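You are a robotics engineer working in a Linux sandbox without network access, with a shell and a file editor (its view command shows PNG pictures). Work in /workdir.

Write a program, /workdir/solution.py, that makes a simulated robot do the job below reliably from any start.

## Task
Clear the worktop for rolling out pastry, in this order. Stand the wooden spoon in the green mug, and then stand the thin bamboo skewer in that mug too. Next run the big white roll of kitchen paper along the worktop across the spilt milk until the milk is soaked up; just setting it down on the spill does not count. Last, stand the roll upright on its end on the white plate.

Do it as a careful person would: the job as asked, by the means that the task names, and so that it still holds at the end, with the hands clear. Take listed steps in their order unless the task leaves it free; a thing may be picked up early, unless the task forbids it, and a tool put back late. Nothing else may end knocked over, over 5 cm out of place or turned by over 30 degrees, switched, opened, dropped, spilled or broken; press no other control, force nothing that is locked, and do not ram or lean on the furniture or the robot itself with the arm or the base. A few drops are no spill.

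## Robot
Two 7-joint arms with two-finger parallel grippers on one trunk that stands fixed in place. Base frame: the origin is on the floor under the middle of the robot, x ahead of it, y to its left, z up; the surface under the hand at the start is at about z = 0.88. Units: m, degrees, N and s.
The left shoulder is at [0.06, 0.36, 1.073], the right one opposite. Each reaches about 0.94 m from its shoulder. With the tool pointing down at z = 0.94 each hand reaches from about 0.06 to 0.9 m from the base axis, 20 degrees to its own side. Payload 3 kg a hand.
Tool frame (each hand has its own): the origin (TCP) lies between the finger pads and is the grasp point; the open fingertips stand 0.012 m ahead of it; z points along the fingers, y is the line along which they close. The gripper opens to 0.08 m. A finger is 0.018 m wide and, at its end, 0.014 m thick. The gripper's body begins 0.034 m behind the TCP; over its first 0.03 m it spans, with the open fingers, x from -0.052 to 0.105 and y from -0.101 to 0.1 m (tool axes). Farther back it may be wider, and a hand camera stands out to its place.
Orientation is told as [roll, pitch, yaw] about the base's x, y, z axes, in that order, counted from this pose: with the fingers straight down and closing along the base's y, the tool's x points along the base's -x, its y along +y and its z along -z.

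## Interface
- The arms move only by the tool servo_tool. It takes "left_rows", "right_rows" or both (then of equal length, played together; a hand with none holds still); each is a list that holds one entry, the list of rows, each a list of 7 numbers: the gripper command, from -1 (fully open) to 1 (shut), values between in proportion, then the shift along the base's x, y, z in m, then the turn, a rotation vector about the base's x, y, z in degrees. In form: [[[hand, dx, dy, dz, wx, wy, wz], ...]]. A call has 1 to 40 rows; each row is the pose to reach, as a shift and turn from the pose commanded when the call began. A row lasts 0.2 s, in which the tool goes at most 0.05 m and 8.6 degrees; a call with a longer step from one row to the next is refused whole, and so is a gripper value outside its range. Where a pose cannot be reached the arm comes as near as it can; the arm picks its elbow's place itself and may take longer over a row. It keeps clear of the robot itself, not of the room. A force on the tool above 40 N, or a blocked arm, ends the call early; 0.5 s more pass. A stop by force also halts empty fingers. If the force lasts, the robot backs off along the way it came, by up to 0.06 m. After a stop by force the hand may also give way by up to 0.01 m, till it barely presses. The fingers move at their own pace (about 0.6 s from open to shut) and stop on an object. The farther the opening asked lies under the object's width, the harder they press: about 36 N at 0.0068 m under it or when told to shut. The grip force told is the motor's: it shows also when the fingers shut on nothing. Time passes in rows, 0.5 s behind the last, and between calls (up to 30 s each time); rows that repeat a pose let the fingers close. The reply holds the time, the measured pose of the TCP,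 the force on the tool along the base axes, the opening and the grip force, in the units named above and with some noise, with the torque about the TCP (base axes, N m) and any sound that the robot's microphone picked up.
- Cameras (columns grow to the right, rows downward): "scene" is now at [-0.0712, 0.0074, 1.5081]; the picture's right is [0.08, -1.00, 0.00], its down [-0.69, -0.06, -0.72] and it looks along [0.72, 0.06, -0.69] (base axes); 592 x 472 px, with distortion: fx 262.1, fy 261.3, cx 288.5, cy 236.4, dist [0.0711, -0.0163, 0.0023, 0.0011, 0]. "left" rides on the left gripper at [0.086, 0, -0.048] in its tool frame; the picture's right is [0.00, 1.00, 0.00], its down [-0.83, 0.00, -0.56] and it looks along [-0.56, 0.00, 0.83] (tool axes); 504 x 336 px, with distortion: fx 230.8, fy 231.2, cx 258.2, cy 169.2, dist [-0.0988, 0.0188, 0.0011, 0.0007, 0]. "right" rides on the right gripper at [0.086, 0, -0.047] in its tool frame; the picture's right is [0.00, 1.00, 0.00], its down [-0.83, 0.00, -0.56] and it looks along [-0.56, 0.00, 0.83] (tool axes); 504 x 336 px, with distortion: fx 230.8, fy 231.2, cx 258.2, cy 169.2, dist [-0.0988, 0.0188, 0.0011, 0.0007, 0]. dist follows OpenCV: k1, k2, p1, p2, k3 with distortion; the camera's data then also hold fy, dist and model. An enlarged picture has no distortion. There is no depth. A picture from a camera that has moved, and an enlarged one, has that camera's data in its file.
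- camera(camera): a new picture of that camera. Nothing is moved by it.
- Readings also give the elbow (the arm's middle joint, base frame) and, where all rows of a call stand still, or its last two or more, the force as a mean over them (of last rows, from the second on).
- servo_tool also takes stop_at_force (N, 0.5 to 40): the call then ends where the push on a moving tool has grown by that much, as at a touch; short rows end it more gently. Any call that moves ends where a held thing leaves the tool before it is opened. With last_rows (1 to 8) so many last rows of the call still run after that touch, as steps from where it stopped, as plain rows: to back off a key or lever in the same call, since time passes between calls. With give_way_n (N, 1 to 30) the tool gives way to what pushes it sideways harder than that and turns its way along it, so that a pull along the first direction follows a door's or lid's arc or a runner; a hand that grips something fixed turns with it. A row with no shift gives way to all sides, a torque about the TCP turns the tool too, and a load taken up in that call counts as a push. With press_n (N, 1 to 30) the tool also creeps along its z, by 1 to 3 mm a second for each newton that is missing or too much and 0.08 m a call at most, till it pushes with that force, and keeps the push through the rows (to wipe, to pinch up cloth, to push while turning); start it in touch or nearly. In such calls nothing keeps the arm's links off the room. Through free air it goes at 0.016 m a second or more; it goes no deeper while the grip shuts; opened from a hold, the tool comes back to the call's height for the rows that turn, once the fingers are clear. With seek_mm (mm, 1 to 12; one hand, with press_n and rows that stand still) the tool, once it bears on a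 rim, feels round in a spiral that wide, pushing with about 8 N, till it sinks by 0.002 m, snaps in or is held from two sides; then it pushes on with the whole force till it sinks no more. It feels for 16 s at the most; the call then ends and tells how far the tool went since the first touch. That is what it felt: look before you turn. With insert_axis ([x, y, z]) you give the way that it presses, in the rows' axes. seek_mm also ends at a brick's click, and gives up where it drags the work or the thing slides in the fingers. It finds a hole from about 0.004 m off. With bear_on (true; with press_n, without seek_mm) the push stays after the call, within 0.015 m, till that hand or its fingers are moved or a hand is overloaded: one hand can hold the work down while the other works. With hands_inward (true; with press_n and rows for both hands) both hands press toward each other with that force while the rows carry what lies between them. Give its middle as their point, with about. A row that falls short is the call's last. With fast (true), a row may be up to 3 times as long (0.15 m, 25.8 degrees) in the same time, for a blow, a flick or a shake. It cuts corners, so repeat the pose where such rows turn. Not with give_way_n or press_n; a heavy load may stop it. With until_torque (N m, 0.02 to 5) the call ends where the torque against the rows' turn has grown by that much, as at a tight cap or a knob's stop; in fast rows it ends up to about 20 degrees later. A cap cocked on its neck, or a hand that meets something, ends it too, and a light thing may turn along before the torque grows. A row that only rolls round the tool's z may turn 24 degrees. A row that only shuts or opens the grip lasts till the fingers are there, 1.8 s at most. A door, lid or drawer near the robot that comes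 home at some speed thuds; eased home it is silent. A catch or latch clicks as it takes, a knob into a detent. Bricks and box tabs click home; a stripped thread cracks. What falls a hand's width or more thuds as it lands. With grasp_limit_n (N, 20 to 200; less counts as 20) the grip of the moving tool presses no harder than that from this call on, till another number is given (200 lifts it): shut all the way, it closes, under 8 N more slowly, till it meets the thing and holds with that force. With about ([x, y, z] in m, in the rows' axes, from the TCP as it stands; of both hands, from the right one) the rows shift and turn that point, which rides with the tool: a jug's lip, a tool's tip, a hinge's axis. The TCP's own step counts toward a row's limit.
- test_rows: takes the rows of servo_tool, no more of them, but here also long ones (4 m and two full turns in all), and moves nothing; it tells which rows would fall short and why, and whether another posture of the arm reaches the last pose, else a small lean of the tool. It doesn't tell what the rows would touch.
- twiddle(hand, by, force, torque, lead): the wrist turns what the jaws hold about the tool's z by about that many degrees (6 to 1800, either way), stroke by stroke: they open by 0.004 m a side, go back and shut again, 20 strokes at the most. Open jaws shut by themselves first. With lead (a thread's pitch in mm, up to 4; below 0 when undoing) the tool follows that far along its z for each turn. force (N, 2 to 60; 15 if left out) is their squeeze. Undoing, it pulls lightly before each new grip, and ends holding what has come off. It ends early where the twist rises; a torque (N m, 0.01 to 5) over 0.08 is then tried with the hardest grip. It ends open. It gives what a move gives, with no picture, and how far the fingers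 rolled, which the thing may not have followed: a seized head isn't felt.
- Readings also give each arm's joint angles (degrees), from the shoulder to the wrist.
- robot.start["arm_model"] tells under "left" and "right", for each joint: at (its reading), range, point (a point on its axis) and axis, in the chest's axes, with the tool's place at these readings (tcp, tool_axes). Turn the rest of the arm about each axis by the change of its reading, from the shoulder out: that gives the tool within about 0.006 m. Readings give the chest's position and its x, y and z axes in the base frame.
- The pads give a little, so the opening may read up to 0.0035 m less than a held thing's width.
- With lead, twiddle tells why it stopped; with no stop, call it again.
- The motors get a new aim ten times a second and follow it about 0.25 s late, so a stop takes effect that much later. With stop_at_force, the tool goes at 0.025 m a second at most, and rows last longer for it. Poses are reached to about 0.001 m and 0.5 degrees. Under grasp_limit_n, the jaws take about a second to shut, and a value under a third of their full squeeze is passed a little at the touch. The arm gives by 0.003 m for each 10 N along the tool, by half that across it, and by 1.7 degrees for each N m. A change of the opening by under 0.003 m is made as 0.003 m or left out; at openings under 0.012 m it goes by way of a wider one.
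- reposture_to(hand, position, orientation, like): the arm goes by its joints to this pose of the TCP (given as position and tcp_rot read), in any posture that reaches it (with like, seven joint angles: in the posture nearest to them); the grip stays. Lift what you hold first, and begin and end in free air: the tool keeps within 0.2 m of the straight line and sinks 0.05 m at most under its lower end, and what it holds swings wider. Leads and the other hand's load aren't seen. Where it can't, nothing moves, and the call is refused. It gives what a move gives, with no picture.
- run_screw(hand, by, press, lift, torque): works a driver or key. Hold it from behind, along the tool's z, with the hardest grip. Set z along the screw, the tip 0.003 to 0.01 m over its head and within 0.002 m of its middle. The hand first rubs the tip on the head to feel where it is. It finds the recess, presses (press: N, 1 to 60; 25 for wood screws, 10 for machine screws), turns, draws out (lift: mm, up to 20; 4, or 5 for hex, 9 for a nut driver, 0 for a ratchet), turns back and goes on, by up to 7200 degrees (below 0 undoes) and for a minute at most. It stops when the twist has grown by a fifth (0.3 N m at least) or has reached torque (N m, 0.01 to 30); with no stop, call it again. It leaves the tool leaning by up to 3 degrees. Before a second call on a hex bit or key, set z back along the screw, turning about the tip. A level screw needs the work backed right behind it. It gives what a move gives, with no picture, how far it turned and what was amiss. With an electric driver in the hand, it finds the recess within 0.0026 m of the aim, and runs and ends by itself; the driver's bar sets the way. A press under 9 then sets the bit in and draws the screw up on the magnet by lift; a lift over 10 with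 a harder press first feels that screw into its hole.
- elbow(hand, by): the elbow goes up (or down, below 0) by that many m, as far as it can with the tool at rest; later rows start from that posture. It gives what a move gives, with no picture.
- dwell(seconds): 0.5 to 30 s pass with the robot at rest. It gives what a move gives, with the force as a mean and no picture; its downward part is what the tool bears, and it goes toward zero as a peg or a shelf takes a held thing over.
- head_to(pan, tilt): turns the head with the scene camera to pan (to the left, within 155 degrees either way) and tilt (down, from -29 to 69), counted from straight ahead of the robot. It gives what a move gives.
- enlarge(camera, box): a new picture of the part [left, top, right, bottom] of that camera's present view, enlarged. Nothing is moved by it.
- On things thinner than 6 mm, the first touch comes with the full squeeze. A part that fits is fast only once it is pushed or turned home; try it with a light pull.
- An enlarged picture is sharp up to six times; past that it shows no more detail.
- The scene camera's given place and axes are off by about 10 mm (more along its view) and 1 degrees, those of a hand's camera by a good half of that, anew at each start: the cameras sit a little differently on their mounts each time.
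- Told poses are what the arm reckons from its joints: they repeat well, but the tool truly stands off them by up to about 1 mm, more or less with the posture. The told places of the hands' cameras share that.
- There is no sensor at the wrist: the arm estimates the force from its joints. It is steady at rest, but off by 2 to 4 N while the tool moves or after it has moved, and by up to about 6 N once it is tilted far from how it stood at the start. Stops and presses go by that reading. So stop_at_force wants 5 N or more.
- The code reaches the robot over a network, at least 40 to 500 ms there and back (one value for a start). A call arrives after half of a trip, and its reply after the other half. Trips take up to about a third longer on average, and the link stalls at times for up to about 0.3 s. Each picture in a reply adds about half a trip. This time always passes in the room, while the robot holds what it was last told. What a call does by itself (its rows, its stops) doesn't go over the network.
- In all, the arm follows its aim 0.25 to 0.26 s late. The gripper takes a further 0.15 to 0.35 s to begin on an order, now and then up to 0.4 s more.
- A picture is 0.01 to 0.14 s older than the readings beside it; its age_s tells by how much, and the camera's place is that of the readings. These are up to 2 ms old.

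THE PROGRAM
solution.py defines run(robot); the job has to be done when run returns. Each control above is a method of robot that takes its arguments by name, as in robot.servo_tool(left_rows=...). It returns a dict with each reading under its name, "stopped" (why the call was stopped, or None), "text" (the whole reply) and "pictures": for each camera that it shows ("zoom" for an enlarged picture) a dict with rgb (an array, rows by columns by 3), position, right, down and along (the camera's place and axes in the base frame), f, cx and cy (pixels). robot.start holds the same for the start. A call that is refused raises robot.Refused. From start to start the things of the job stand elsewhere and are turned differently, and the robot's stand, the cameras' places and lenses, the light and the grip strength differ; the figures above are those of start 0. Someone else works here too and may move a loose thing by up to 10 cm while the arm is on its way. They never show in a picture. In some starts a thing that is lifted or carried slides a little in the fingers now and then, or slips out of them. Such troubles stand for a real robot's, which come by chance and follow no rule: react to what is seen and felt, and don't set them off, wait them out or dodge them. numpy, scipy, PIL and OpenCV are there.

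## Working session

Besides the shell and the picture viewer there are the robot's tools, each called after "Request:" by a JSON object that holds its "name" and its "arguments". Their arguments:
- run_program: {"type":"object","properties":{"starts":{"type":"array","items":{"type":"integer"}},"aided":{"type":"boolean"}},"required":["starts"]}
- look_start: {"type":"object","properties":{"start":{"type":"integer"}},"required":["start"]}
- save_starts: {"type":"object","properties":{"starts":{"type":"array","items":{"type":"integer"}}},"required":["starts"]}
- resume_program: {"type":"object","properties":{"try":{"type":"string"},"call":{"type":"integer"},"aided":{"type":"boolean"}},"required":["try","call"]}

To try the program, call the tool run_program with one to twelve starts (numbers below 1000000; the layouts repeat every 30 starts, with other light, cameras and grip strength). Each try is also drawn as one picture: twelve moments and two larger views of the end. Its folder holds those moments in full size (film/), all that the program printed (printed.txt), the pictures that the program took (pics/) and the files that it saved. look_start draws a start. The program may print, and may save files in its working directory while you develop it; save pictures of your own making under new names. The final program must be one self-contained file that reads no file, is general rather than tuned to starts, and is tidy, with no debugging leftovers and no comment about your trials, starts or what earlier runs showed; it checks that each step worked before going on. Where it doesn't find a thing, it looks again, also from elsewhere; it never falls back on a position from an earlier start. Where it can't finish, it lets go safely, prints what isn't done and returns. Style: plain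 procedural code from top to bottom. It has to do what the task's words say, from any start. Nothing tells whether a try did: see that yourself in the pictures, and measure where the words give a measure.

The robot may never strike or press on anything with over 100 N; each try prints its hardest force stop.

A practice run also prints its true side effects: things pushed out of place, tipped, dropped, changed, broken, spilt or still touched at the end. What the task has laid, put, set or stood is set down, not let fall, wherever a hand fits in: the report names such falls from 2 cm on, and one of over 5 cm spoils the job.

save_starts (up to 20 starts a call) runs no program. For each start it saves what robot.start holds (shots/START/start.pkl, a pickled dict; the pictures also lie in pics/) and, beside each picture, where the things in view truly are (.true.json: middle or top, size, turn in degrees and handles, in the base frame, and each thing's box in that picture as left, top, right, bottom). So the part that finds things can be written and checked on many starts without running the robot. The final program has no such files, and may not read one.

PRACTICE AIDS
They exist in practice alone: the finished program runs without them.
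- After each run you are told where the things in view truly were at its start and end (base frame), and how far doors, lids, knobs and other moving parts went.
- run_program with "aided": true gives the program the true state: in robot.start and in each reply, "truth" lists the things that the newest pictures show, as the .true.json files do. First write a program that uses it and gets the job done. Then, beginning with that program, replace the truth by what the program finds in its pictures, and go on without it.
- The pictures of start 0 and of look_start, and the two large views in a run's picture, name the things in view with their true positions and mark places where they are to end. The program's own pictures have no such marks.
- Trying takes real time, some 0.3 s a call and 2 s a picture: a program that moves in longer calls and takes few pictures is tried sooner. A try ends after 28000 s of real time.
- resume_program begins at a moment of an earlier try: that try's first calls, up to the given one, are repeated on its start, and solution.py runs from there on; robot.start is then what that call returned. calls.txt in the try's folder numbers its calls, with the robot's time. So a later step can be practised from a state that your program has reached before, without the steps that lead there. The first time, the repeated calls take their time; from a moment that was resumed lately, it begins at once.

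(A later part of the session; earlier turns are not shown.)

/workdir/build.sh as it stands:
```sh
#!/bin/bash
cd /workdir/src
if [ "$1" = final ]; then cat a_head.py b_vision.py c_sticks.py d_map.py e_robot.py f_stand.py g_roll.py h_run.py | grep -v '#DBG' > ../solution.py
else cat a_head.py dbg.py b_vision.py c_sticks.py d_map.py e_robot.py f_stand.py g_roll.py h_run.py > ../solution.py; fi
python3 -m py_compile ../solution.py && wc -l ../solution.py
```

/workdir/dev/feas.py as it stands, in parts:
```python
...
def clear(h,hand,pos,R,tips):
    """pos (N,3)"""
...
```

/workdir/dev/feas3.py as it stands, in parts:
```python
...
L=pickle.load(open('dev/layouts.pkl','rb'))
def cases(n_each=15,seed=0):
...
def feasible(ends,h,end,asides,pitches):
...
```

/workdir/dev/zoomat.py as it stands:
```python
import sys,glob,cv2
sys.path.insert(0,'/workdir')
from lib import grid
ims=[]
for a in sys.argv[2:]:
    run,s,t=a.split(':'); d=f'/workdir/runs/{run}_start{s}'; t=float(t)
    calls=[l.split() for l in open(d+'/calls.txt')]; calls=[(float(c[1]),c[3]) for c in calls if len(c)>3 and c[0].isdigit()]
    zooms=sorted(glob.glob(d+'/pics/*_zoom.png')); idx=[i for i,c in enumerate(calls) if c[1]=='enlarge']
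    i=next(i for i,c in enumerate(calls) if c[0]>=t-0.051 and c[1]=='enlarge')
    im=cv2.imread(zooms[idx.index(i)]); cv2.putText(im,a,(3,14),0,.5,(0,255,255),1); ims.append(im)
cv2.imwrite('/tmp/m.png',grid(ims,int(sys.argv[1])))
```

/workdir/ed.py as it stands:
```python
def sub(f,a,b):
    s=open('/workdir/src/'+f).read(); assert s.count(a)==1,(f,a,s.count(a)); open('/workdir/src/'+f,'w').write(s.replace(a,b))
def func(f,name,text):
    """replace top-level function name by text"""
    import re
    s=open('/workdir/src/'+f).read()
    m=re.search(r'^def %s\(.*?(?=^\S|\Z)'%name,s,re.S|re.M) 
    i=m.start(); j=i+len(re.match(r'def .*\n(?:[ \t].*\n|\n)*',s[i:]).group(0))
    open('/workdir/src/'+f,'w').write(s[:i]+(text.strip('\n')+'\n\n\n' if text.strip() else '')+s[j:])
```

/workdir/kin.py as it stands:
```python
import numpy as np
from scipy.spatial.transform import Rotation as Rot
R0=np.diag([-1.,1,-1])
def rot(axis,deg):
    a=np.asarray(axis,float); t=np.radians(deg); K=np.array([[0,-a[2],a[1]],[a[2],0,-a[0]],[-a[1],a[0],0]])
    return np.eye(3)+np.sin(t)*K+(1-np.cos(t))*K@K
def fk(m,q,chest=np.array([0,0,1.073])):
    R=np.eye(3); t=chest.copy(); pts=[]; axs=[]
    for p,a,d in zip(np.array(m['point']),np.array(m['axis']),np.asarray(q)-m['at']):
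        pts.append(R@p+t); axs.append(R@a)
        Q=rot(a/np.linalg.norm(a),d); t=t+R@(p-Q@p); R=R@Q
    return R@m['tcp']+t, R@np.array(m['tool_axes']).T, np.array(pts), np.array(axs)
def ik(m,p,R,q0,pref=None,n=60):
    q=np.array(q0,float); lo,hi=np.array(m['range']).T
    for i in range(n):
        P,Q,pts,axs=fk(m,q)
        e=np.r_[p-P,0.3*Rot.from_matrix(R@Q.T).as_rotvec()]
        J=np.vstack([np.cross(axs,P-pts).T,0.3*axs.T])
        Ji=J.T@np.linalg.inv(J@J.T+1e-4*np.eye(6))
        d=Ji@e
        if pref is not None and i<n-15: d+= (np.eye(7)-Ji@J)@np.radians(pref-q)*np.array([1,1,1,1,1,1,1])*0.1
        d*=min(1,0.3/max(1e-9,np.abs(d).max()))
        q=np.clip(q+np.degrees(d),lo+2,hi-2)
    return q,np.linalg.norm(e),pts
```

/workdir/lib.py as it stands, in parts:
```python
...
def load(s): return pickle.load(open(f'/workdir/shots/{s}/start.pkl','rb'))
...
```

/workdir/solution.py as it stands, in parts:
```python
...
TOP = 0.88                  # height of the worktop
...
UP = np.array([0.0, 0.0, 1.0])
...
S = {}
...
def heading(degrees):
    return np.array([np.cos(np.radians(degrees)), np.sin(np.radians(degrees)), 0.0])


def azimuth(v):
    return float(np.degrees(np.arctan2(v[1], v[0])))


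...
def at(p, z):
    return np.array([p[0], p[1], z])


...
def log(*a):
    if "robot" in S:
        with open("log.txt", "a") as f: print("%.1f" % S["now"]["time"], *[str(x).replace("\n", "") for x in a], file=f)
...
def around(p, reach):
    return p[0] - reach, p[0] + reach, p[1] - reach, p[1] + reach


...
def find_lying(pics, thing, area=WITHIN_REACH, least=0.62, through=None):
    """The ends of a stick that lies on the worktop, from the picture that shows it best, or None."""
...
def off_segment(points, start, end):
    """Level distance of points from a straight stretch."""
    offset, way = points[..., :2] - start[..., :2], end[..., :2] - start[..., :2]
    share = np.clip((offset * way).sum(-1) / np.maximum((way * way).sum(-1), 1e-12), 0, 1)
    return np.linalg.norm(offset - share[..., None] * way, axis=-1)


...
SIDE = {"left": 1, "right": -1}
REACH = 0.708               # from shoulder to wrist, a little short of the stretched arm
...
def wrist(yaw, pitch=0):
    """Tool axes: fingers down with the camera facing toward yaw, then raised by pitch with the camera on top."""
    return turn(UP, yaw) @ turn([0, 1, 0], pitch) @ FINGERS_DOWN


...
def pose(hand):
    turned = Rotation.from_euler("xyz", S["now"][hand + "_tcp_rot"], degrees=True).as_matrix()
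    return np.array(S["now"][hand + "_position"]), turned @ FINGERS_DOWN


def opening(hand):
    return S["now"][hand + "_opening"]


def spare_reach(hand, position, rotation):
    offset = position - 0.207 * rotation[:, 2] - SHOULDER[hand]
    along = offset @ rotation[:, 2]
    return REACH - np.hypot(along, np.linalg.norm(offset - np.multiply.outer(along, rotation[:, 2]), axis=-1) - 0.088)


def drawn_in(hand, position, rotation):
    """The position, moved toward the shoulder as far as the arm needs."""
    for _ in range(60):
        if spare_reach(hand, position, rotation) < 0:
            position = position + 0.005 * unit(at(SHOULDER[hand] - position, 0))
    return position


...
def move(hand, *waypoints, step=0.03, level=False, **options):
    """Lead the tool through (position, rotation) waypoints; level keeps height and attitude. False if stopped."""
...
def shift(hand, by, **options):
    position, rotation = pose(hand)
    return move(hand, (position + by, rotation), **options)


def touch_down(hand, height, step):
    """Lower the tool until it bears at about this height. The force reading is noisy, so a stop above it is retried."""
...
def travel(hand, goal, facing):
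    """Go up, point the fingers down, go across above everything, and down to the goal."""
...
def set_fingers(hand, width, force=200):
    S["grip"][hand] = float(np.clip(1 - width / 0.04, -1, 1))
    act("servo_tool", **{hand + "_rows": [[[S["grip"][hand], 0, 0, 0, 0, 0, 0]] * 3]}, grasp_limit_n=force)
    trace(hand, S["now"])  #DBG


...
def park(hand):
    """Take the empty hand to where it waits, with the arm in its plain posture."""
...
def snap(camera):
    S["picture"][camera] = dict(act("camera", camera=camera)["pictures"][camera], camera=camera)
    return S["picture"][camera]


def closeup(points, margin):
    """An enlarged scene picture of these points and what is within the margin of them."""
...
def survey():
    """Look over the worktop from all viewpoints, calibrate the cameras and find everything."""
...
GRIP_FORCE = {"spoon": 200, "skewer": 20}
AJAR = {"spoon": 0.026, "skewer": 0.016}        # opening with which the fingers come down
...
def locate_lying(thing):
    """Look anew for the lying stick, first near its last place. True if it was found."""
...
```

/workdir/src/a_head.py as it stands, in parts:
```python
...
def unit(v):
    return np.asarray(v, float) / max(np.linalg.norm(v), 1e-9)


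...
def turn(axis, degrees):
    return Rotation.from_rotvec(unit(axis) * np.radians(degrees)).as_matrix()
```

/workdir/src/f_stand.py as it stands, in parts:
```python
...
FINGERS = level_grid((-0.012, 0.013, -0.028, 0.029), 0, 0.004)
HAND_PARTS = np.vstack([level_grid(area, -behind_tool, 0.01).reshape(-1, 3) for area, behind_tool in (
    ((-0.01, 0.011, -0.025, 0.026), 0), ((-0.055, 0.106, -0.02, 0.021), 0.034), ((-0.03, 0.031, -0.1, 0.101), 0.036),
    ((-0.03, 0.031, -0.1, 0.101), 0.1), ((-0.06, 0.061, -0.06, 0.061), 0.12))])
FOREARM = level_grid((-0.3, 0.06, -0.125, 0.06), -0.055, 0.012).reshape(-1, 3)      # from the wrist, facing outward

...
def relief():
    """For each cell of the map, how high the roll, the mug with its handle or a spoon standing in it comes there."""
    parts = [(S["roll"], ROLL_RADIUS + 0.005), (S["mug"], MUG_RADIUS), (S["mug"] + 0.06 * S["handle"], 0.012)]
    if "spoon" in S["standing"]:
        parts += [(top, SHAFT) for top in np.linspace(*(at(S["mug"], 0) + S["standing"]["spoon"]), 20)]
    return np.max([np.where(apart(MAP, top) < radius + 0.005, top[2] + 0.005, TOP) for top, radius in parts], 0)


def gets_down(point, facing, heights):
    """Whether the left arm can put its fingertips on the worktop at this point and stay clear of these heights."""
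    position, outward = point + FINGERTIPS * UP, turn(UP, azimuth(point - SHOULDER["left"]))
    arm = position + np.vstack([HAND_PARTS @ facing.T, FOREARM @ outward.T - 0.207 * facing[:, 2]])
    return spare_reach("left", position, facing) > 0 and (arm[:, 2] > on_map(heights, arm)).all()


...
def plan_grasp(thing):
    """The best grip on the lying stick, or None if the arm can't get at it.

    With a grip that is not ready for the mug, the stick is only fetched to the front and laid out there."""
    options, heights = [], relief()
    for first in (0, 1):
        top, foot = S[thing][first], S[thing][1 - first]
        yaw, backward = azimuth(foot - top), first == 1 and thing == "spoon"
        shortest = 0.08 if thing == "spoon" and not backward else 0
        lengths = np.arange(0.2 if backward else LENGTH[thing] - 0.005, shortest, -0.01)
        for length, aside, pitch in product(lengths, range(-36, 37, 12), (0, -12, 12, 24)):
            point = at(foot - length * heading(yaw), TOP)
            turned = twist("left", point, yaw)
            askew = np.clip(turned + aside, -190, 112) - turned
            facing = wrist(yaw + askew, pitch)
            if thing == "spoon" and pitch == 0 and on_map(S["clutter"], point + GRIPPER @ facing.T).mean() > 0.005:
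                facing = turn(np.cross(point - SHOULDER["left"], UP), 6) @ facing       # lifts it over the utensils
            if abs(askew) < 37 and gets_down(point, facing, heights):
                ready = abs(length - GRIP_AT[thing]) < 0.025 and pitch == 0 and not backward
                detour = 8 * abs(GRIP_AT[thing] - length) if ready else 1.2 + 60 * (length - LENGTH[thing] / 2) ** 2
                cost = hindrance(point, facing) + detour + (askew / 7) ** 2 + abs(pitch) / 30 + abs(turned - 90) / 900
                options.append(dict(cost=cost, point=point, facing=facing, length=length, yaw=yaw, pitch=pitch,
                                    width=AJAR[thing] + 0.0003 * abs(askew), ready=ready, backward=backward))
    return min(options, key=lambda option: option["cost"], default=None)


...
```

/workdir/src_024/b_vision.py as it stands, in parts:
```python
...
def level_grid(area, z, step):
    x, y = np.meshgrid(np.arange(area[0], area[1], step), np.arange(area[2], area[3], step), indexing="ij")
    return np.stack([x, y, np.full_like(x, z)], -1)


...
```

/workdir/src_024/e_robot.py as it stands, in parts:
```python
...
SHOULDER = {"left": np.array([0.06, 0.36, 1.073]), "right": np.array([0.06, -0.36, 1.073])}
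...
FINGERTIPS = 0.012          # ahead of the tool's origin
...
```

Request:
{"name": "run_program", "arguments": {"starts": [1,2,3,12,20,21], "aided": true}}

```text
start 1: the program ran to its end; ended at 359 s after 198 calls; force stops 0; side effects: none; picture: runs/033_start1/film.png
truly, at the start (base frame, m): wooden spoon middle [0.601, 0.543, 0.888], turned -145.0 degrees; mug middle [0.801, 0.113, 0.927], turned -98.0 degrees; bamboo skewer middle [0.572, 0.326, 0.882], turned 80.0 degrees; kitchen roll middle [0.578, -0.075, 0.995], turned -151.0 degrees; side plate middle [0.64, -0.3, 0.89], turned -90.0 degrees; teaspoon middle [0.8, 0.31, 0.887], turned -82.0 degrees; whisk middle [0.785, 0.56, 0.907], turned -87.0 degrees
truly, at the end (base frame, m): wooden spoon middle [0.831, 0.087, 1.012], turned 122.0 degrees; mug middle [0.801, 0.113, 0.927], turned -98.0 degrees; bamboo skewer middle [0.805, 0.097, 0.976], turned 133.0 degrees; kitchen roll middle [0.578, -0.075, 0.995], turned -151.0 degrees; side plate middle [0.64, -0.3, 0.89], turned -90.0 degrees; whisk middle [0.785, 0.56, 0.907], turned -87.0 degrees; teaspoon middle [0.8, 0.31, 0.887], turned -82.0 degrees; oven door middle [0.997, -0.462, 1.023], turned to -0.0 degrees (shut 0.0, open 88.0); oven glove middle [0.606, -0.569, 0.894], turned -86.0 degrees
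truly, parts that move: oven door turns from 0 (shut) to 88 (open) degrees: -0 at the start, -0 to -0 on the way, -0 at the end; top tool cabinet drawer slides from 0 (shut) to 475 (open) mm: 0 at the start, 0 to 0 on the way, 0 at the end; second tool cabinet drawer slides from 0 (shut) to 475 (open) mm: 0 at the start, 0 to 0 on the way, 0 at the end; baking cupboard drawer slides from 0 (shut) to 475 (open) mm: 0 at the start, 0 to 0 on the way, 0 at the end
Not done: soak up the milk; stand the roll on the plate

start 2: the program ran to its end; ended at 557 s after 398 calls; force stops 0; side effects: none; picture: runs/033_start2/film.png
truly, at the start (base frame, m): wooden spoon middle [0.688, 0.407, 0.888], turned -98.0 degrees; mug middle [0.768, 0.172, 0.927], turned 39.0 degrees; bamboo skewer middle [0.545, 0.349, 0.882], turned -64.0 degrees; kitchen roll middle [0.575, -0.029, 0.995], turned 18.0 degrees; side plate middle [0.644, -0.22, 0.89], turned -86.0 degrees
truly, at the end (base frame, m): wooden spoon middle [0.779, 0.115, 1.012], turned 121.0 degrees; mug middle [0.768, 0.172, 0.927], turned 39.0 degrees; bamboo skewer middle [0.738, 0.253, 0.927], turned 127.0 degrees; kitchen roll middle [0.575, -0.029, 0.995], turned 18.0 degrees; side plate middle [0.644, -0.22, 0.89], turned -86.0 degrees; oven glove middle [0.606, -0.519, 0.894], turned -86.0 degrees; teaspoon middle [0.8, 0.36, 0.887], turned -82.0 degrees; oven door middle [0.997, -0.412, 1.023], turned to -0.0 degrees (shut 0.0, open 88.0); whisk middle [0.785, 0.61, 0.907], turned -87.0 degrees
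truly, parts that move: oven door turns from 0 (shut) to 88 (open) degrees: -0 at the start, -0 to -0 on the way, -0 at the end; baking cupboard drawer slides from 0 (shut) to 475 (open) mm: 0 at the start, 0 to 0 on the way, 0 at the end
Not done: stand the skewer in the mug; soak up the milk; stand the roll on the plate

start 3: the program ran to its end; ended at 266 s after 129 calls; force stops 0; side effects: none; picture: runs/033_start3/film.png
truly, at the start (base frame, m): wooden spoon middle [0.695, 0.352, 0.888], turned -97.0 degrees; mug middle [0.821, 0.078, 0.927], turned -129.0 degrees; bamboo skewer middle [0.599, 0.325, 0.882], turned 79.0 degrees; kitchen roll middle [0.604, -0.1, 0.995], turned -102.0 degrees; side plate middle [0.69, -0.3, 0.89], turned -90.0 degrees; teaspoon middle [0.85, 0.31, 0.887], turned -82.0 degrees; loaf tin middle [0.955, -0.145, 0.915], turned 2.0 degrees; whisk middle [0.835, 0.56, 0.907], turned -87.0 degrees
truly, at the end (base frame, m): wooden spoon middle [0.859, 0.048, 1.012], turned 120.0 degrees; mug middle [0.821, 0.078, 0.927], turned -129.0 degrees; bamboo skewer middle [0.727, 0.077, 0.882], turned 122.0 degrees; kitchen roll middle [0.604, -0.1, 0.995], turned -102.0 degrees; side plate middle [0.69, -0.3, 0.89], turned -90.0 degrees; oven glove middle [0.656, -0.569, 0.894], turned -86.0 degrees; whisk middle [0.835, 0.56, 0.907], turned -87.0 degrees
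truly, parts that move: baking cupboard drawer slides from 0 (shut) to 475 (open) mm: 0 at the start, 0 to 0 on the way, 0 at the end
Not done: stand the skewer in the mug; soak up the milk; stand the roll on the plate

start 12: the program ran to its end; ended at 403 s after 249 calls; force stops 0; side effects: none; picture: runs/033_start12/film.png
truly, at the start (base frame, m): wooden spoon middle [0.649, 0.471, 0.888], turned 87.0 degrees; mug middle [0.782, 0.176, 0.927], turned -65.0 degrees; bamboo skewer middle [0.537, 0.37, 0.882], turned 87.0 degrees; kitchen roll middle [0.607, -0.048, 0.995], turned 148.0 degrees; side plate middle [0.578, -0.243, 0.89], turned -177.0 degrees
truly, at the end (base frame, m): wooden spoon middle [0.805, 0.15, 1.012], turned 126.0 degrees; mug middle [0.782, 0.176, 0.927], turned -65.0 degrees; bamboo skewer middle [0.762, 0.114, 0.882], turned -53.0 degrees; kitchen roll middle [0.607, -0.048, 0.995], turned 148.0 degrees; side plate middle [0.578, -0.243, 0.89], turned -177.0 degrees; oven glove middle [0.607, -0.519, 0.894], turned -86.0 degrees; teaspoon middle [0.8, 0.36, 0.887], turned -82.0 degrees; oven door middle [0.997, -0.411, 1.023], turned to -0.0 degrees (shut 0.0, open 88.0); whisk middle [0.785, 0.61, 0.907], turned -87.0 degrees
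truly, parts that move: oven door turns from 0 (shut) to 88 (open) degrees: -0 at the start, -0 to -0 on the way, -0 at the end; baking cupboard drawer slides from 0 (shut) to 475 (open) mm: 0 at the start, 0 to 0 on the way, 0 at the end
Not done: stand the skewer in the mug; soak up the milk; stand the roll on the plate

start 20: the program ran to its end; ended at 403 s after 313 calls; force stops 0; side effects: none; picture: runs/033_start20/film.png
truly, at the start (base frame, m): wooden spoon middle [0.699, 0.305, 0.888], turned -81.0 degrees; mug middle [0.84, 0.152, 0.927], turned -90.0 degrees; bamboo skewer middle [0.592, 0.375, 0.882], turned 72.0 degrees; kitchen roll middle [0.732, -0.085, 0.995], turned -113.0 degrees; side plate middle [0.627, -0.279, 0.89], turned -180.0 degrees
truly, at the end (base frame, m): wooden spoon middle [0.868, 0.126, 1.012], turned 124.0 degrees; mug middle [0.84, 0.152, 0.927], turned -90.0 degrees; bamboo skewer middle [0.798, 0.114, 0.882], turned 113.0 degrees; kitchen roll middle [0.732, -0.085, 0.995], turned -113.0 degrees; side plate middle [0.627, -0.279, 0.89], turned -180.0 degrees; oven glove middle [0.656, -0.569, 0.894], turned -86.0 degrees; whisk middle [0.835, 0.56, 0.907], turned -87.0 degrees
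truly, parts that move: baking cupboard drawer slides from 0 (shut) to 475 (open) mm: 0 at the start, 0 to 0 on the way, 0 at the end
Not done: stand the skewer in the mug; soak up the milk; stand the roll on the plate

start 21: the program ran to its end; ended at 458 s after 238 calls; force stops 0; side effects: none; picture: runs/033_start21/film.png
truly, at the start (base frame, m): wooden spoon middle [0.648, 0.399, 0.888], turned 84.0 degrees; mug middle [0.79, 0.186, 0.927], turned -5.0 degrees; bamboo skewer middle [0.573, 0.378, 0.882], turned 89.0 degrees; kitchen roll middle [0.668, -0.017, 0.995], turned -101.0 degrees; side plate middle [0.637, -0.227, 0.89], turned -3.0 degrees; loaf tin middle [0.905, -0.095, 0.915], turned 2.0 degrees; pastry brush middle [0.88, -0.195, 0.886], turned -2.0 degrees
truly, at the end (base frame, m): wooden spoon middle [0.802, 0.145, 1.012], turned 126.0 degrees; mug middle [0.79, 0.186, 0.927], turned -5.0 degrees; bamboo skewer middle [0.801, 0.171, 0.976], turned 108.0 degrees; kitchen roll middle [0.668, -0.017, 0.995], turned -101.0 degrees; side plate middle [0.637, -0.227, 0.89], turned -3.0 degrees; oven glove middle [0.606, -0.519, 0.894], turned -86.0 degrees; teaspoon middle [0.8, 0.36, 0.887], turned -82.0 degrees; oven door middle [0.997, -0.412, 1.023], turned to -0.0 degrees (shut 0.0, open 88.0); whisk middle [0.785, 0.61, 0.907], turned -87.0 degrees
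truly, parts that move: oven door turns from 0 (shut) to 88 (open) degrees: -0 at the start, -0 to -0 on the way, -0 at the end; baking cupboard drawer slides from 0 (shut) to 475 (open) mm: 0 at the start, 0 to 0 on the way, 0 at the end
Not done: soak up the milk; stand the roll on the plate
```

```bash
cd /workdir && cat > ev <<'EOF'
#!/bin/bash
# compact events after the spoon stands
for s in "${@:2}"; do echo "== $s"; ./lg $1 $s | sed -n "/${FROM:-DONE stand the spoon}/,\$p" | grep -E 'LET GO|plan|low look None|attempt|left the|OOR|passed its|blocked|lying.*None|REFUSED' | sed -E -e 's/ [lr] \[([^]]*)\].*(held thing left the tool|OOR|passed its limit|blocked).*/ \2 \1/' -e 's/plan cost/c/; s/,0\.88\]/]/; s/length/l/; s/ backward 0.0//; s/pitch/p/; s/width/w/; s/ready ([01])\.0/r\1/; s/point //; s/(yaw -?[0-9]+)\.[0-9]+/\1/; s/attempt (skewer|spoon) /A /; s/LET GO.*/LETGO/' | awk '{t=$1; $1=""; k=$0; if ($2=="c") {k=$5 $6 $9 $10 $11 $12}; if (k!=last) printf "%s%s |", int(t), $0; last=k}' | cut -c1-${W:-1500}; echo; done
EOF
chmod +x ev; ./ev 033 1 2 3 12 20 21
```

```text
== 1
122 c 0.002 [0.561,0.26] l 0.165 yaw 80 p 0.0 w 0.016 r1 |159 LETGO |163 A True False |177 c 0.177 [0.689,0.247] l 0.165 yaw -79 p 0.0 w 0.016 r1 |219 LETGO |223 A True False |237 c 0.176 [0.696,0.362] l 0.165 yaw -57 p 0.0 w 0.016 r1 |277 LETGO |281 A True False |294 c 0.318 [0.695,0.198] l 0.185 yaw -66 p 0.0 w 0.016 r1 |344 A True True |

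== 2
121 c 0.178 [0.516,0.407] l 0.165 yaw -63 p 0.0 w 0.016 r1 |160 LETGO |163 A True False |178 c 0.161 [0.571,0.345] l 0.165 yaw -56 p 0.0 w 0.016 r1 |219 LETGO |222 A True False |237 c 0.192 [0.716,0.282] l 0.165 yaw -53 p 0.0 w 0.016 r1 |242 c 0.286 [0.706,0.314] l 0.185 yaw -25 p 0.0 w 0.016 r1 |247 c 0.058 [0.714,0.31] l 0.175 yaw -25 p 0.0 w 0.016 r1 |254 low look None |256 c 0.27 [0.724,0.281] l 0.175 yaw -50 p 0.0 w 0.016 r1 |261 c 0.286 [0.706,0.314] l 0.185 yaw -25 p 0.0 w 0.016 r1 |265 c 0.191 [0.723,0.282] l 0.165 yaw -49 p 0.0 w 0.016 r1 |270 A False False |277 c 0.347 [0.707,0.296] l 0.185 yaw -53 p 0.0 w 0.016 r1 |282 c 0.208 [0.715,0.31] l 0.175 yaw -25 p 0.0 w 0.016 r1 |287 c 0.569 [0.736,0.265] l 0.165 yaw -50 p 0.0 w 0.016 r1 |291 c 0.208 [0.714,0.31] l 0.175 yaw -25 p 0.0 w 0.016 r1 |296 c 0.518 [0.735,0.266] l 0.165 yaw -50 p 0.0 w 0.016 r1 |301 plan None |301 A False False |308 c 0.347 [0.707,0.295] l 0.185 yaw -53 p 0.0 w 0.016 r1 |332 c 0.208 [0.714,0.31] l 0.175 yaw -25 p 0.0 w 0.016 r1 |337 A False False |344 c 0.267 [0.706,0.296] l 0.175 yaw -53 p 0.0 w 0.016 r1 |349 c 0.562 [0.732,0.301] l 0.155 yaw -25 p 0.0 w 0.016 r1 |362 plan None |362 A False False |369 c 0.264 [0.707,0.292] l 0.175 yaw -53 p 0.0 w 0.016 r1 |374 c 1.865 [0.696,0.317] l 0.195 yaw -25 p 0.0 w 0.016 r0 |385 low look None |387 c 1.716 [0.695,0.318] l 0.195 yaw -25 p 0.0 w 0.016 r0 |396 A False False |403 c 0.348 [0.709,0.29] l 0.185 yaw -53 p 0.0 w 0.016 r1 |408 c 2.802 [0.714,0.309]

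== 3
124 c 0.0 [0.588,0.26] l 0.165 yaw 79 p 0.0 w 0.016 r1 |164 LETGO |168 A True False |266 lying skewer None |

== 12
132 c 0.004 [0.534,0.305] l 0.165 yaw 87 p 0.0 w 0.016 r1 |204 LETGO |208 A True False |224 c 0.163 [0.657,0.401] l 0.165 yaw -53 p 0.0 w 0.016 r1 |272 LETGO |276 A True False |291 plan None |291 A False False |302 plan None |302 A False False |313 plan None |313 A False False |323 plan None |323 A False False |334 plan None |334 A False False |345 plan None |345 A False False |355 plan None |355 A False False |366 plan None |366 A False False |377 plan None |377 A False False |387 plan None |387 A False False |

== 20
116 c 0.014 [0.575,0.311] l 0.165 yaw 71 p 0.0 w 0.016 r1 |153 LETGO |157 A True False |171 c 0.156 [0.671,0.314] l 0.165 yaw -54 p 0.0 w 0.016 r1 |212 LETGO |215 A True False |230 c 0.159 [0.691,0.397] l 0.165 yaw -49 p 0.0 w 0.016 r1 |270 LETGO |273 A True False |288 plan None |288 A False False |295 c 0.976 [0.52,0.181] l 0.165 yaw -89 p 0.0 w 0.016 r1 |301 plan None |301 A False False |309 plan None |309 A False False |316 c 0.975 [0.521,0.169] l 0.165 yaw -89 p 0.0 w 0.016 r1 |329 plan None |329 A False False |335 c 0.981 [0.521,0.22] l 0.165 yaw -89 p 0.0 w 0.016 r1 |340 plan None |340 A False False |348 c 0.981 [0.521,0.22] l 0.165 yaw -89 p 0.0 w 0.016 r1 |354 plan None |354 A False False |362 c 0.981 [0.521,0.221] l 0.165 yaw -89 p 0.0 w 0.016 r1 |367 plan None |367 A False False |375 c 0.981 [0.521,0.22] l 0.165 yaw -89 p 0.0 w 0.016 r1 |380 plan None |380 A False False |388 c 0.981 [0.521,0.22] l 0.165 yaw -89 p 0.0 w 0.016 r1 |393 plan None |393 A False False |

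== 21
124 c 0.005 [0.572,0.31] l 0.165 yaw 88 p 0.0 w 0.016 r1 |191 LETGO |195 A True False |209 c 0.161 [0.644,0.341] l 0.165 yaw -56 p 0.0 w 0.016 r1 |255 LETGO |259 A True False |273 c 2.775 [0.672,0.222] l 0.195 yaw -65 p 0.0 w 0.016 r0 |280 c 3.046 [0.675,0.22] l 0.195 yaw -65 p -12.0 w 0.016 r0 |307 A False False |323 c 0.036 [0.578,0.371] l 0.165 yaw 58 p 0.0 w 0.016 r1 |368 LETGO |371 A True False |387 c 0.159 [0.661,0.249] l 0.165 yaw -61 p 0.0 w 0.016 r1 |441 A True True |
```

```bash
cd /workdir && python3 dev/zoomat.py 2 033:2:233 033:3:178 033:12:287 033:20:284
```

```text
(no output)
```

View /tmp/m.png

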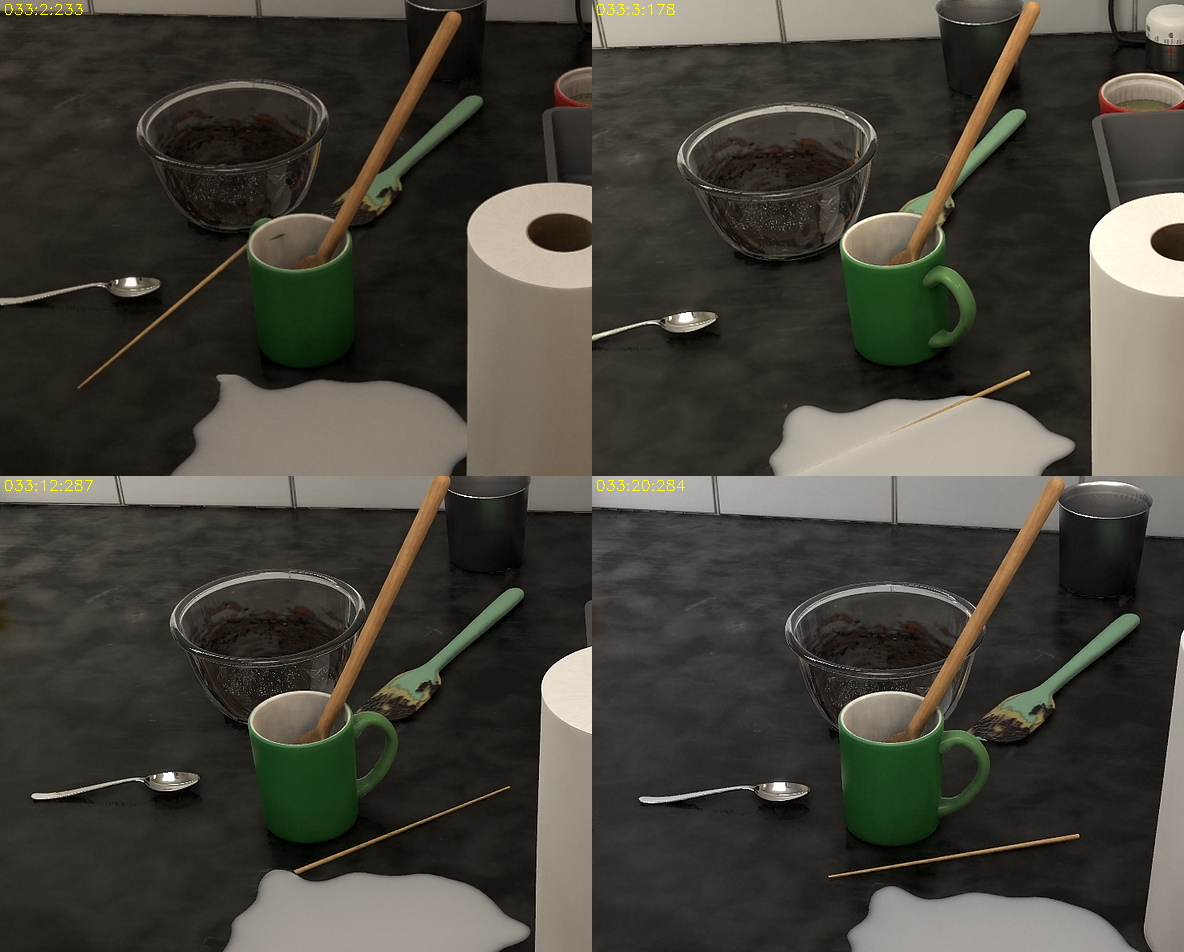

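```bash
cd /workdir && cat > dev/pitchtest.py <<'EOF'


def take_steps():
    survey()
    S["missed"] = []
    for thing, pitch, length in (("skewer", 28, 0.1), ("skewer", 42, 0.1), ("skewer", 42, 0.005), ("skewer", 42, 0.195), ("skewer", 48, 0.1), ("spoon", 42, 0.2)):
        locate_lying(thing)
        top, foot = S[thing]
        if thing == "skewer" and foot[1] < top[1]: top, foot = foot, top
        yaw = azimuth(foot - top); point = at(foot - length * heading(yaw), TOP); facing = wrist(yaw, pitch)
        set_fingers("left", AJAR[thing])
        travel("left", point + 0.12 * UP, facing)
        move("left", (point + 0.035 * UP, facing), step=0.005, stop_at_force=10)
        ends = find_lying([snap("left")], thing, around(point, 0.26), 0.25, point)
        log("TEST", thing, pitch, length, "look", None if ends is None else off_segment(point, *ends))
        move("left", (point + 0.021 * UP, facing), step=0.004, stop_at_force=8)
        touch_down("left", TOP + 0.015, 0.001)
        log("TEST touch", pose("left")[0][2] - TOP)
        set_fingers("left", 0, GRIP_FORCE[thing])
        log("TEST shut", opening("left"))
        shift("left", 0.05 * UP, step=0.007)
        closeup([point], 0.2)
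        log("TEST lifted", opening("left"))
        touch_down("left", TOP + 0.019, 0.004)
        set_fingers("left", AJAR[thing])
        shift("left", 0.1 * UP, step=0.015)
        park("left")
    return ["x"]
EOF
./build.sh && cat dev/pitchtest.py >> solution.py
```

```text
1335 ../solution.py
```

Request:
{"name": "run_program", "arguments": {"starts": [3], "aided": true}}

```text
start 3: the program ran to its end; ended at 291 s after 125 calls; force stops 0; side effects: none; picture: runs/034_start3/film.png
truly, at the start (base frame, m): wooden spoon middle [0.695, 0.352, 0.888], turned -97.0 degrees; mug middle [0.821, 0.078, 0.927], turned -129.0 degrees; bamboo skewer middle [0.599, 0.325, 0.882], turned 79.0 degrees; kitchen roll middle [0.604, -0.1, 0.995], turned -102.0 degrees; side plate middle [0.69, -0.3, 0.89], turned -90.0 degrees; teaspoon middle [0.85, 0.31, 0.887], turned -82.0 degrees; loaf tin middle [0.955, -0.145, 0.915], turned 2.0 degrees; whisk middle [0.835, 0.56, 0.907], turned -87.0 degrees
truly, at the end (base frame, m): wooden spoon middle [0.696, 0.352, 0.888], turned -97.0 degrees; mug middle [0.821, 0.078, 0.927], turned -129.0 degrees; bamboo skewer middle [0.597, 0.326, 0.882], turned 79.0 degrees; kitchen roll middle [0.604, -0.1, 0.995], turned -102.0 degrees; side plate middle [0.69, -0.3, 0.89], turned -90.0 degrees; oven glove middle [0.656, -0.569, 0.894], turned -86.0 degrees; whisk middle [0.835, 0.56, 0.907], turned -87.0 degrees
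truly, parts that move: baking cupboard drawer slides from 0 (shut) to 475 (open) mm: 0 at the start, 0 to 0 on the way, 0 at the end
Not done: x
```

```bash
cd /workdir && ./lg 034 3 50 | grep -E "TEST|OOR|left the|passed" | cut -c1-150
```

```text
71.2 TEST skewer 28 0.1 look 0.00012420215411115514
75.9 TEST touch 0.01539999999999997
77.7 TEST shut 0.0026
80.3 TEST lifted 0.0026
110.7 TEST skewer 42 0.1 look 0.000447403842712921
115.2 TEST touch 0.01529999999999998
117.1 TEST shut 0.0026
119.6 TEST lifted 0.0026
150.7 TEST skewer 42 0.005 look 0.0012289572070842876
155.4 TEST touch 0.01539999999999997
157.5 TEST shut 0.0026
159.9 TEST lifted 0.0026
190.5 TEST skewer 42 0.195 look None
195.2 TEST touch 0.015499999999999958
197.3 TEST shut 0.0026
199.7 TEST lifted 0.0026
230.4 TEST skewer 48 0.1 look 0.0006116588729352867
235.0 TEST touch 0.015199999999999991
237.1 TEST shut 0.0024
239.5 TEST lifted 0.0024
269.2 TEST spoon 42 0.2 look 0.0003592839639006418
274.1 TEST touch 0.015499999999999958
275.8 TEST shut 0.011
278.3 TEST lifted 0.011
```

```bash
cd /workdir && cat > /tmp/e.py <<'EOF'
import sys; sys.path.insert(0,'/workdir')
from ed import *
F='f_stand.py'
sub(F,'''HAND_PARTS = np.vstack([level_grid(area, -behind_tool, 0.01).reshape(-1, 3) for area, behind_tool in (
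    ((-0.01, 0.011, -0.025, 0.026), 0), ((-0.055, 0.106, -0.02, 0.021), 0.034), ((-0.03, 0.031, -0.1, 0.101), 0.036),
    ((-0.03, 0.031, -0.1, 0.101), 0.1), ((-0.06, 0.061, -0.06, 0.061), 0.12))])
''','''HAND_PARTS = np.vstack([level_grid(area, z, 0.01).reshape(-1, 3) for area, z in (
    ((-0.01, 0.011, -0.025, 0.026), 0),             # fingers
    ((-0.025, 0.026, -0.1, 0.101), -0.036),         # body
    ((-0.03, 0.031, -0.1, 0.101), -0.1),
    ((0.075, 0.106, -0.015, 0.016), -0.034),        # camera
    ((-0.055, 0.076, -0.02, 0.021), -0.05),         # its stalk, and the box opposite
    ((-0.06, 0.061, -0.06, 0.061), -0.12))])        # flange
''')
sub(F,'position, outward = point + FINGERTIPS * UP,','position, outward = point + 0.014 * UP,')
sub(F,'(0, -12, 12, 24)):','(0, -12, 16, 32, 48)):')
EOF
python3 /tmp/e.py && ./build.sh && cat > dev/feas5.py <<'EOF'
import sys; sys.path.insert(0,'/workdir/dev')
from feas3 import *
A=(0,-12,12,-24,24,-36,36)
V={'p24':(0.005,A,(0,-12,12,24)),'p48':(0.005,A,(0,-12,16,32,48)),'p48a24':(0.005,A[:5],(0,-12,16,32,48)),'p48a12':(0.005,A[:3],(0,-12,16,32,48)),'p48a24e15':(0.015,A[:5],(0,-12,16,32,48))}
res=[];last=None
for k,ends in cases():
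    if k!=last: h=relief(); last=k
    res.append([feasible(ends,h,*v) for v in V.values()])
print({k:float(v) for k,v in zip(V,np.mean(res,0).round(3))})
for k,mid,a in ((1,(0.771,0.069),-56),(12,(0.762,0.114),-53),(20,(0.798,0.114),113),(18,(0.826,-0.068),86),(3,(0.727,0.077),122)):
    S.clear(); S.update(L[k]); away=unit(turn(UP,-42)@at(S['mug']-SHOULDER['left'],0))
    S['standing']={'spoon':np.array([at(-0.028*away,0.884),at(0.13*away,1.136)])}; S['missed']=[]
    S['now']={'left_position':[0,0,2],'left_tcp_rot':[0,0,0]}
    S['skewer']=at(mid,0.882)+np.outer([-.1,.1],heading(a)); g=plan_grasp('skewer')
    print(k,g and {n:np.round(v*1.0,3).tolist() for n,v in g.items() if n!='facing'})
EOF
python3 dev/feas5.py
```

```text
1339 ../solution.py
{'p24': 0.88, 'p48': 0.918, 'p48a24': 0.896, 'p48a12': 0.873, 'p48a24e15': 0.88}
1 {'cost': 3.35, 'point': [0.718, 0.148, 0.88], 'length': 0.195, 'yaw': -56.0, 'pitch': -12.0, 'width': 0.016, 'ready': 0.0, 'backward': 0.0}
12 None
20 {'cost': 8.682, 'point': [0.761, 0.201, 0.88], 'length': 0.005, 'yaw': 113.0, 'pitch': 48.0, 'width': 0.02, 'ready': 0.0, 'backward': 0.0}
18 None
3 {'cost': 0.342, 'point': [0.693, 0.132, 0.88], 'length': 0.165, 'yaw': -58.0, 'pitch': 0.0, 'width': 0.016, 'ready': 1.0, 'backward': 0.0}
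```

```bash
cd /workdir && cat > /tmp/k.py <<'EOF'
import sys,pickle; sys.path.insert(0,'/workdir')
from solution import *
import kin
m=pickle.load(open('runs/030_start0/model.pkl','rb'))['left']
print(np.array(m['range']).round().tolist())
def j7(hand,position,rotation):
    offset, spare = position - 0.207 * rotation[:, 2] - SHOULDER[hand], spare_reach(hand, position, rotation)
    span = REACH - spare
    slope = 12 + np.degrees(np.arccos(min(1, (span ** 2 + 0.0475) / (0.786 * span))))
    forearm = turn(np.cross(UP, offset), slope) @ offset @ rotation
    return SIDE[hand]*azimuth(-forearm)
m2=dict(m); r=np.array(m['range'],float); r[6]=[-400,400]; r[2]=[-2.1,2.1]; m2['range']=r
for p in ((0.705,0.19),(0.8,0.15)):
  for yaw,pitch in ((127,48),(115,48),(139,48),(127,32),(165,48),(175,48)):
    out=[]
    for z in (0.895,1.0,1.1,1.21):
        R=wrist(yaw,pitch); P=drawn_in('left',at(p,z),R)
        q,e,_=kin.ik(m2,P,R,[15,30,0,90,0,90,110 if yaw<160 else -180],n=120)
        out.append('%d/%d(q5 %d)'%(q[6],j7('left',P,R),q[4]))
    print(p,yaw,pitch,out)
EOF
python3 /tmp/k.py
```

```text
[[-164.0, 164.0], [-99.0, 99.0], [-164.0, 164.0], [6.0, 174.0], [-164.0, 164.0], [-33.0, 179.0], [-209.0, 119.0]]
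(0.705, 0.19) 127 48 ['57/44(q5 92)', '75/63(q5 76)', '91/81(q5 62)', '107/99(q5 49)']
(0.705, 0.19) 115 48 ['58/47(q5 80)', '71/62(q5 69)', '84/76(q5 59)', '97/90(q5 50)']
(0.705, 0.19) 139 48 ['55/38(q5 106)', '78/62(q5 85)', '101/88(q5 62)', '120/112(q5 43)']
(0.705, 0.19) 127 32 ['91/82(q5 57)', '106/99(q5 42)', '117/112(q5 32)', '125/121(q5 26)']
(0.705, 0.19) 165 48 ['-179/0(q5 0)', '-178/1(q5 -1)', '-181/176(q5 1)', '-180/179(q5 0)']
(0.705, 0.19) 175 48 ['-194/-19(q5 28)', '-243/-45(q5 78)', '-126/-108(q5 -50)', '-151/-145(q5 -23)']
(0.8, 0.15) 127 48 ['74/64(q5 78)', '88/79(q5 66)', '101/94(q5 54)', '114/109(q5 44)']
(0.8, 0.15) 115 48 ['72/64(q5 70)', '82/76(q5 62)', '93/87(q5 54)', '105/100(q5 46)']
(0.8, 0.15) 139 48 ['76/61(q5 87)', '95/83(q5 69)', '113/105(q5 51)', '128/123(q5 37)']
(0.8, 0.15) 127 32 ['107/102(q5 42)', '116/112(q5 34)', '123/121(q5 28)', '130/128(q5 23)']
(0.8, 0.15) 165 48 ['-183/-4(q5 4)', '-173/-135(q5 -5)', '-175/-175(q5 -3)', '-177/-177(q5 -1)']
(0.8, 0.15) 175 48 ['-226/-45(q5 66)', '-111/-90(q5 -64)', '-138/-130(q5 -36)', '-153/-149(q5 -21)']
```

```bash
cd /workdir && cat > /tmp/k.py <<'EOF'
import sys,pickle; sys.path.insert(0,'/workdir')
from solution import *
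import kin
m=pickle.load(open('runs/030_start0/model.pkl','rb'))['left']
m2=dict(m); r=np.array(m['range'],float); r[6]=[-400,400]; r[2]=[-2.1,2.1]; m2['range']=r
for pitch in (16,32,48):
  for d in (0.66,0.76,0.84,0.9):
    p=SHOULDER['left']+d*heading(-15); row=[]
    for tw in (-190,-180,-170,-160,-150,110,120,130,140,150):
        R=wrist(tw-15,pitch)
        if spare_reach('left',at(p,0.895),R)<0: row.append('      -    '); continue
        q=np.array([15,30,0,90,0,90,np.clip(tw,-170,100)],float); Q=[]
        for z in (1.21,1.15,1.1,1.05,1.0,0.95,0.895):
            q,e,_=kin.ik(m2,drawn_in('left',at(p,z),R),R,q,n=60); Q.append(q.copy())
        Q=np.array(Q); k=np.abs(Q[:,6]).argmax()
        row.append('%4d,%3d,%3d'%(Q[k,6],Q[:,5].min(),np.abs(Q[:,4]).max()))
    print(pitch,d,' |'.join(row))
EOF
python3 /tmp/k.py
```

```text
16 0.66 -195, 23,  6 |-179, 22,  0 |-168, 23,  6 |-156, 24, 12 |-145, 27, 17 | 103, 42, 22 | 113, 38, 23 | 123, 34, 22 | 134, 30, 20 | 145, 27, 17
16 0.76 -193, 34,  4 |-179, 33,  0 |-168, 34,  4 |-157, 35,  9 |-147, 38, 13 | 106, 54, 18 | 116, 49, 18 | 126, 45, 17 | 137, 41, 15 | 147, 38, 13
16 0.84 -192, 49,  3 |-179, 48,  0 |-169, 49,  3 |-158, 51,  7 |-147, 54, 10 |      -     |      -     |      -     |      -     | 147, 54, 10
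16 0.9       -     |      -     |      -     |      -     |      -     |      -     |      -     |      -     |      -     |      -    
32 0.66 -235,  3, 51 |-179, -2,  0 |-163,  3, 51 |-148,  9, 59 |-135, 16, 59 |  94, 45, 46 | 103, 38, 50 | 112, 31, 54 | 123, 23, 57 | 135, 16, 59
32 0.76 -211, 10, 24 |-179,  8,  0 |-165, 10, 24 |-151, 16, 37 |-138, 22, 42 | 101, 53, 39 | 109, 45, 41 | 117, 37, 43 | 127, 30, 44 | 138, 22, 42
32 0.84 -201, 21, 14 |-179, 19,  0 |-166, 21, 14 |-154, 25, 24 |-142, 32, 30 |      -     | 111, 57, 34 | 121, 47, 34 | 131, 39, 34 | 142, 32, 30
32 0.9       -     |      -     |      -     |      -     |      -     |      -     |      -     |      -     |      -     |      -    
48 0.66 -321,  2,137 |-179,-27,  0 |-150,  2,136 |-129, 12,116 |-115, 21,102 |  85, 53, 64 |  90, 45, 72 |  97, 37, 81 | 105, 30, 91 | 115, 21,102
48 0.76 -285,  3,102 |-179,-16,  0 |-154,  3,102 |-135, 12, 93 |-121, 21, 85 |  93, 58, 58 |  97, 49, 64 | 103, 39, 71 | 111, 30, 78 | 121, 21, 85
48 0.84 -245,  4, 61 |-179, -4,  0 |-159,  4, 61 |-141, 14, 68 |-129, 23, 67 |      -     | 104, 55, 56 | 113, 44, 60 | 120, 33, 64 | 129, 23, 67
48 0.9 -216, 12, 31 |-179,  7,  0 |-162, 12, 31 |-147, 20, 45 |-133, 30, 49 |      -     |      -     |      -     |      -     | 133, 30, 49
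```

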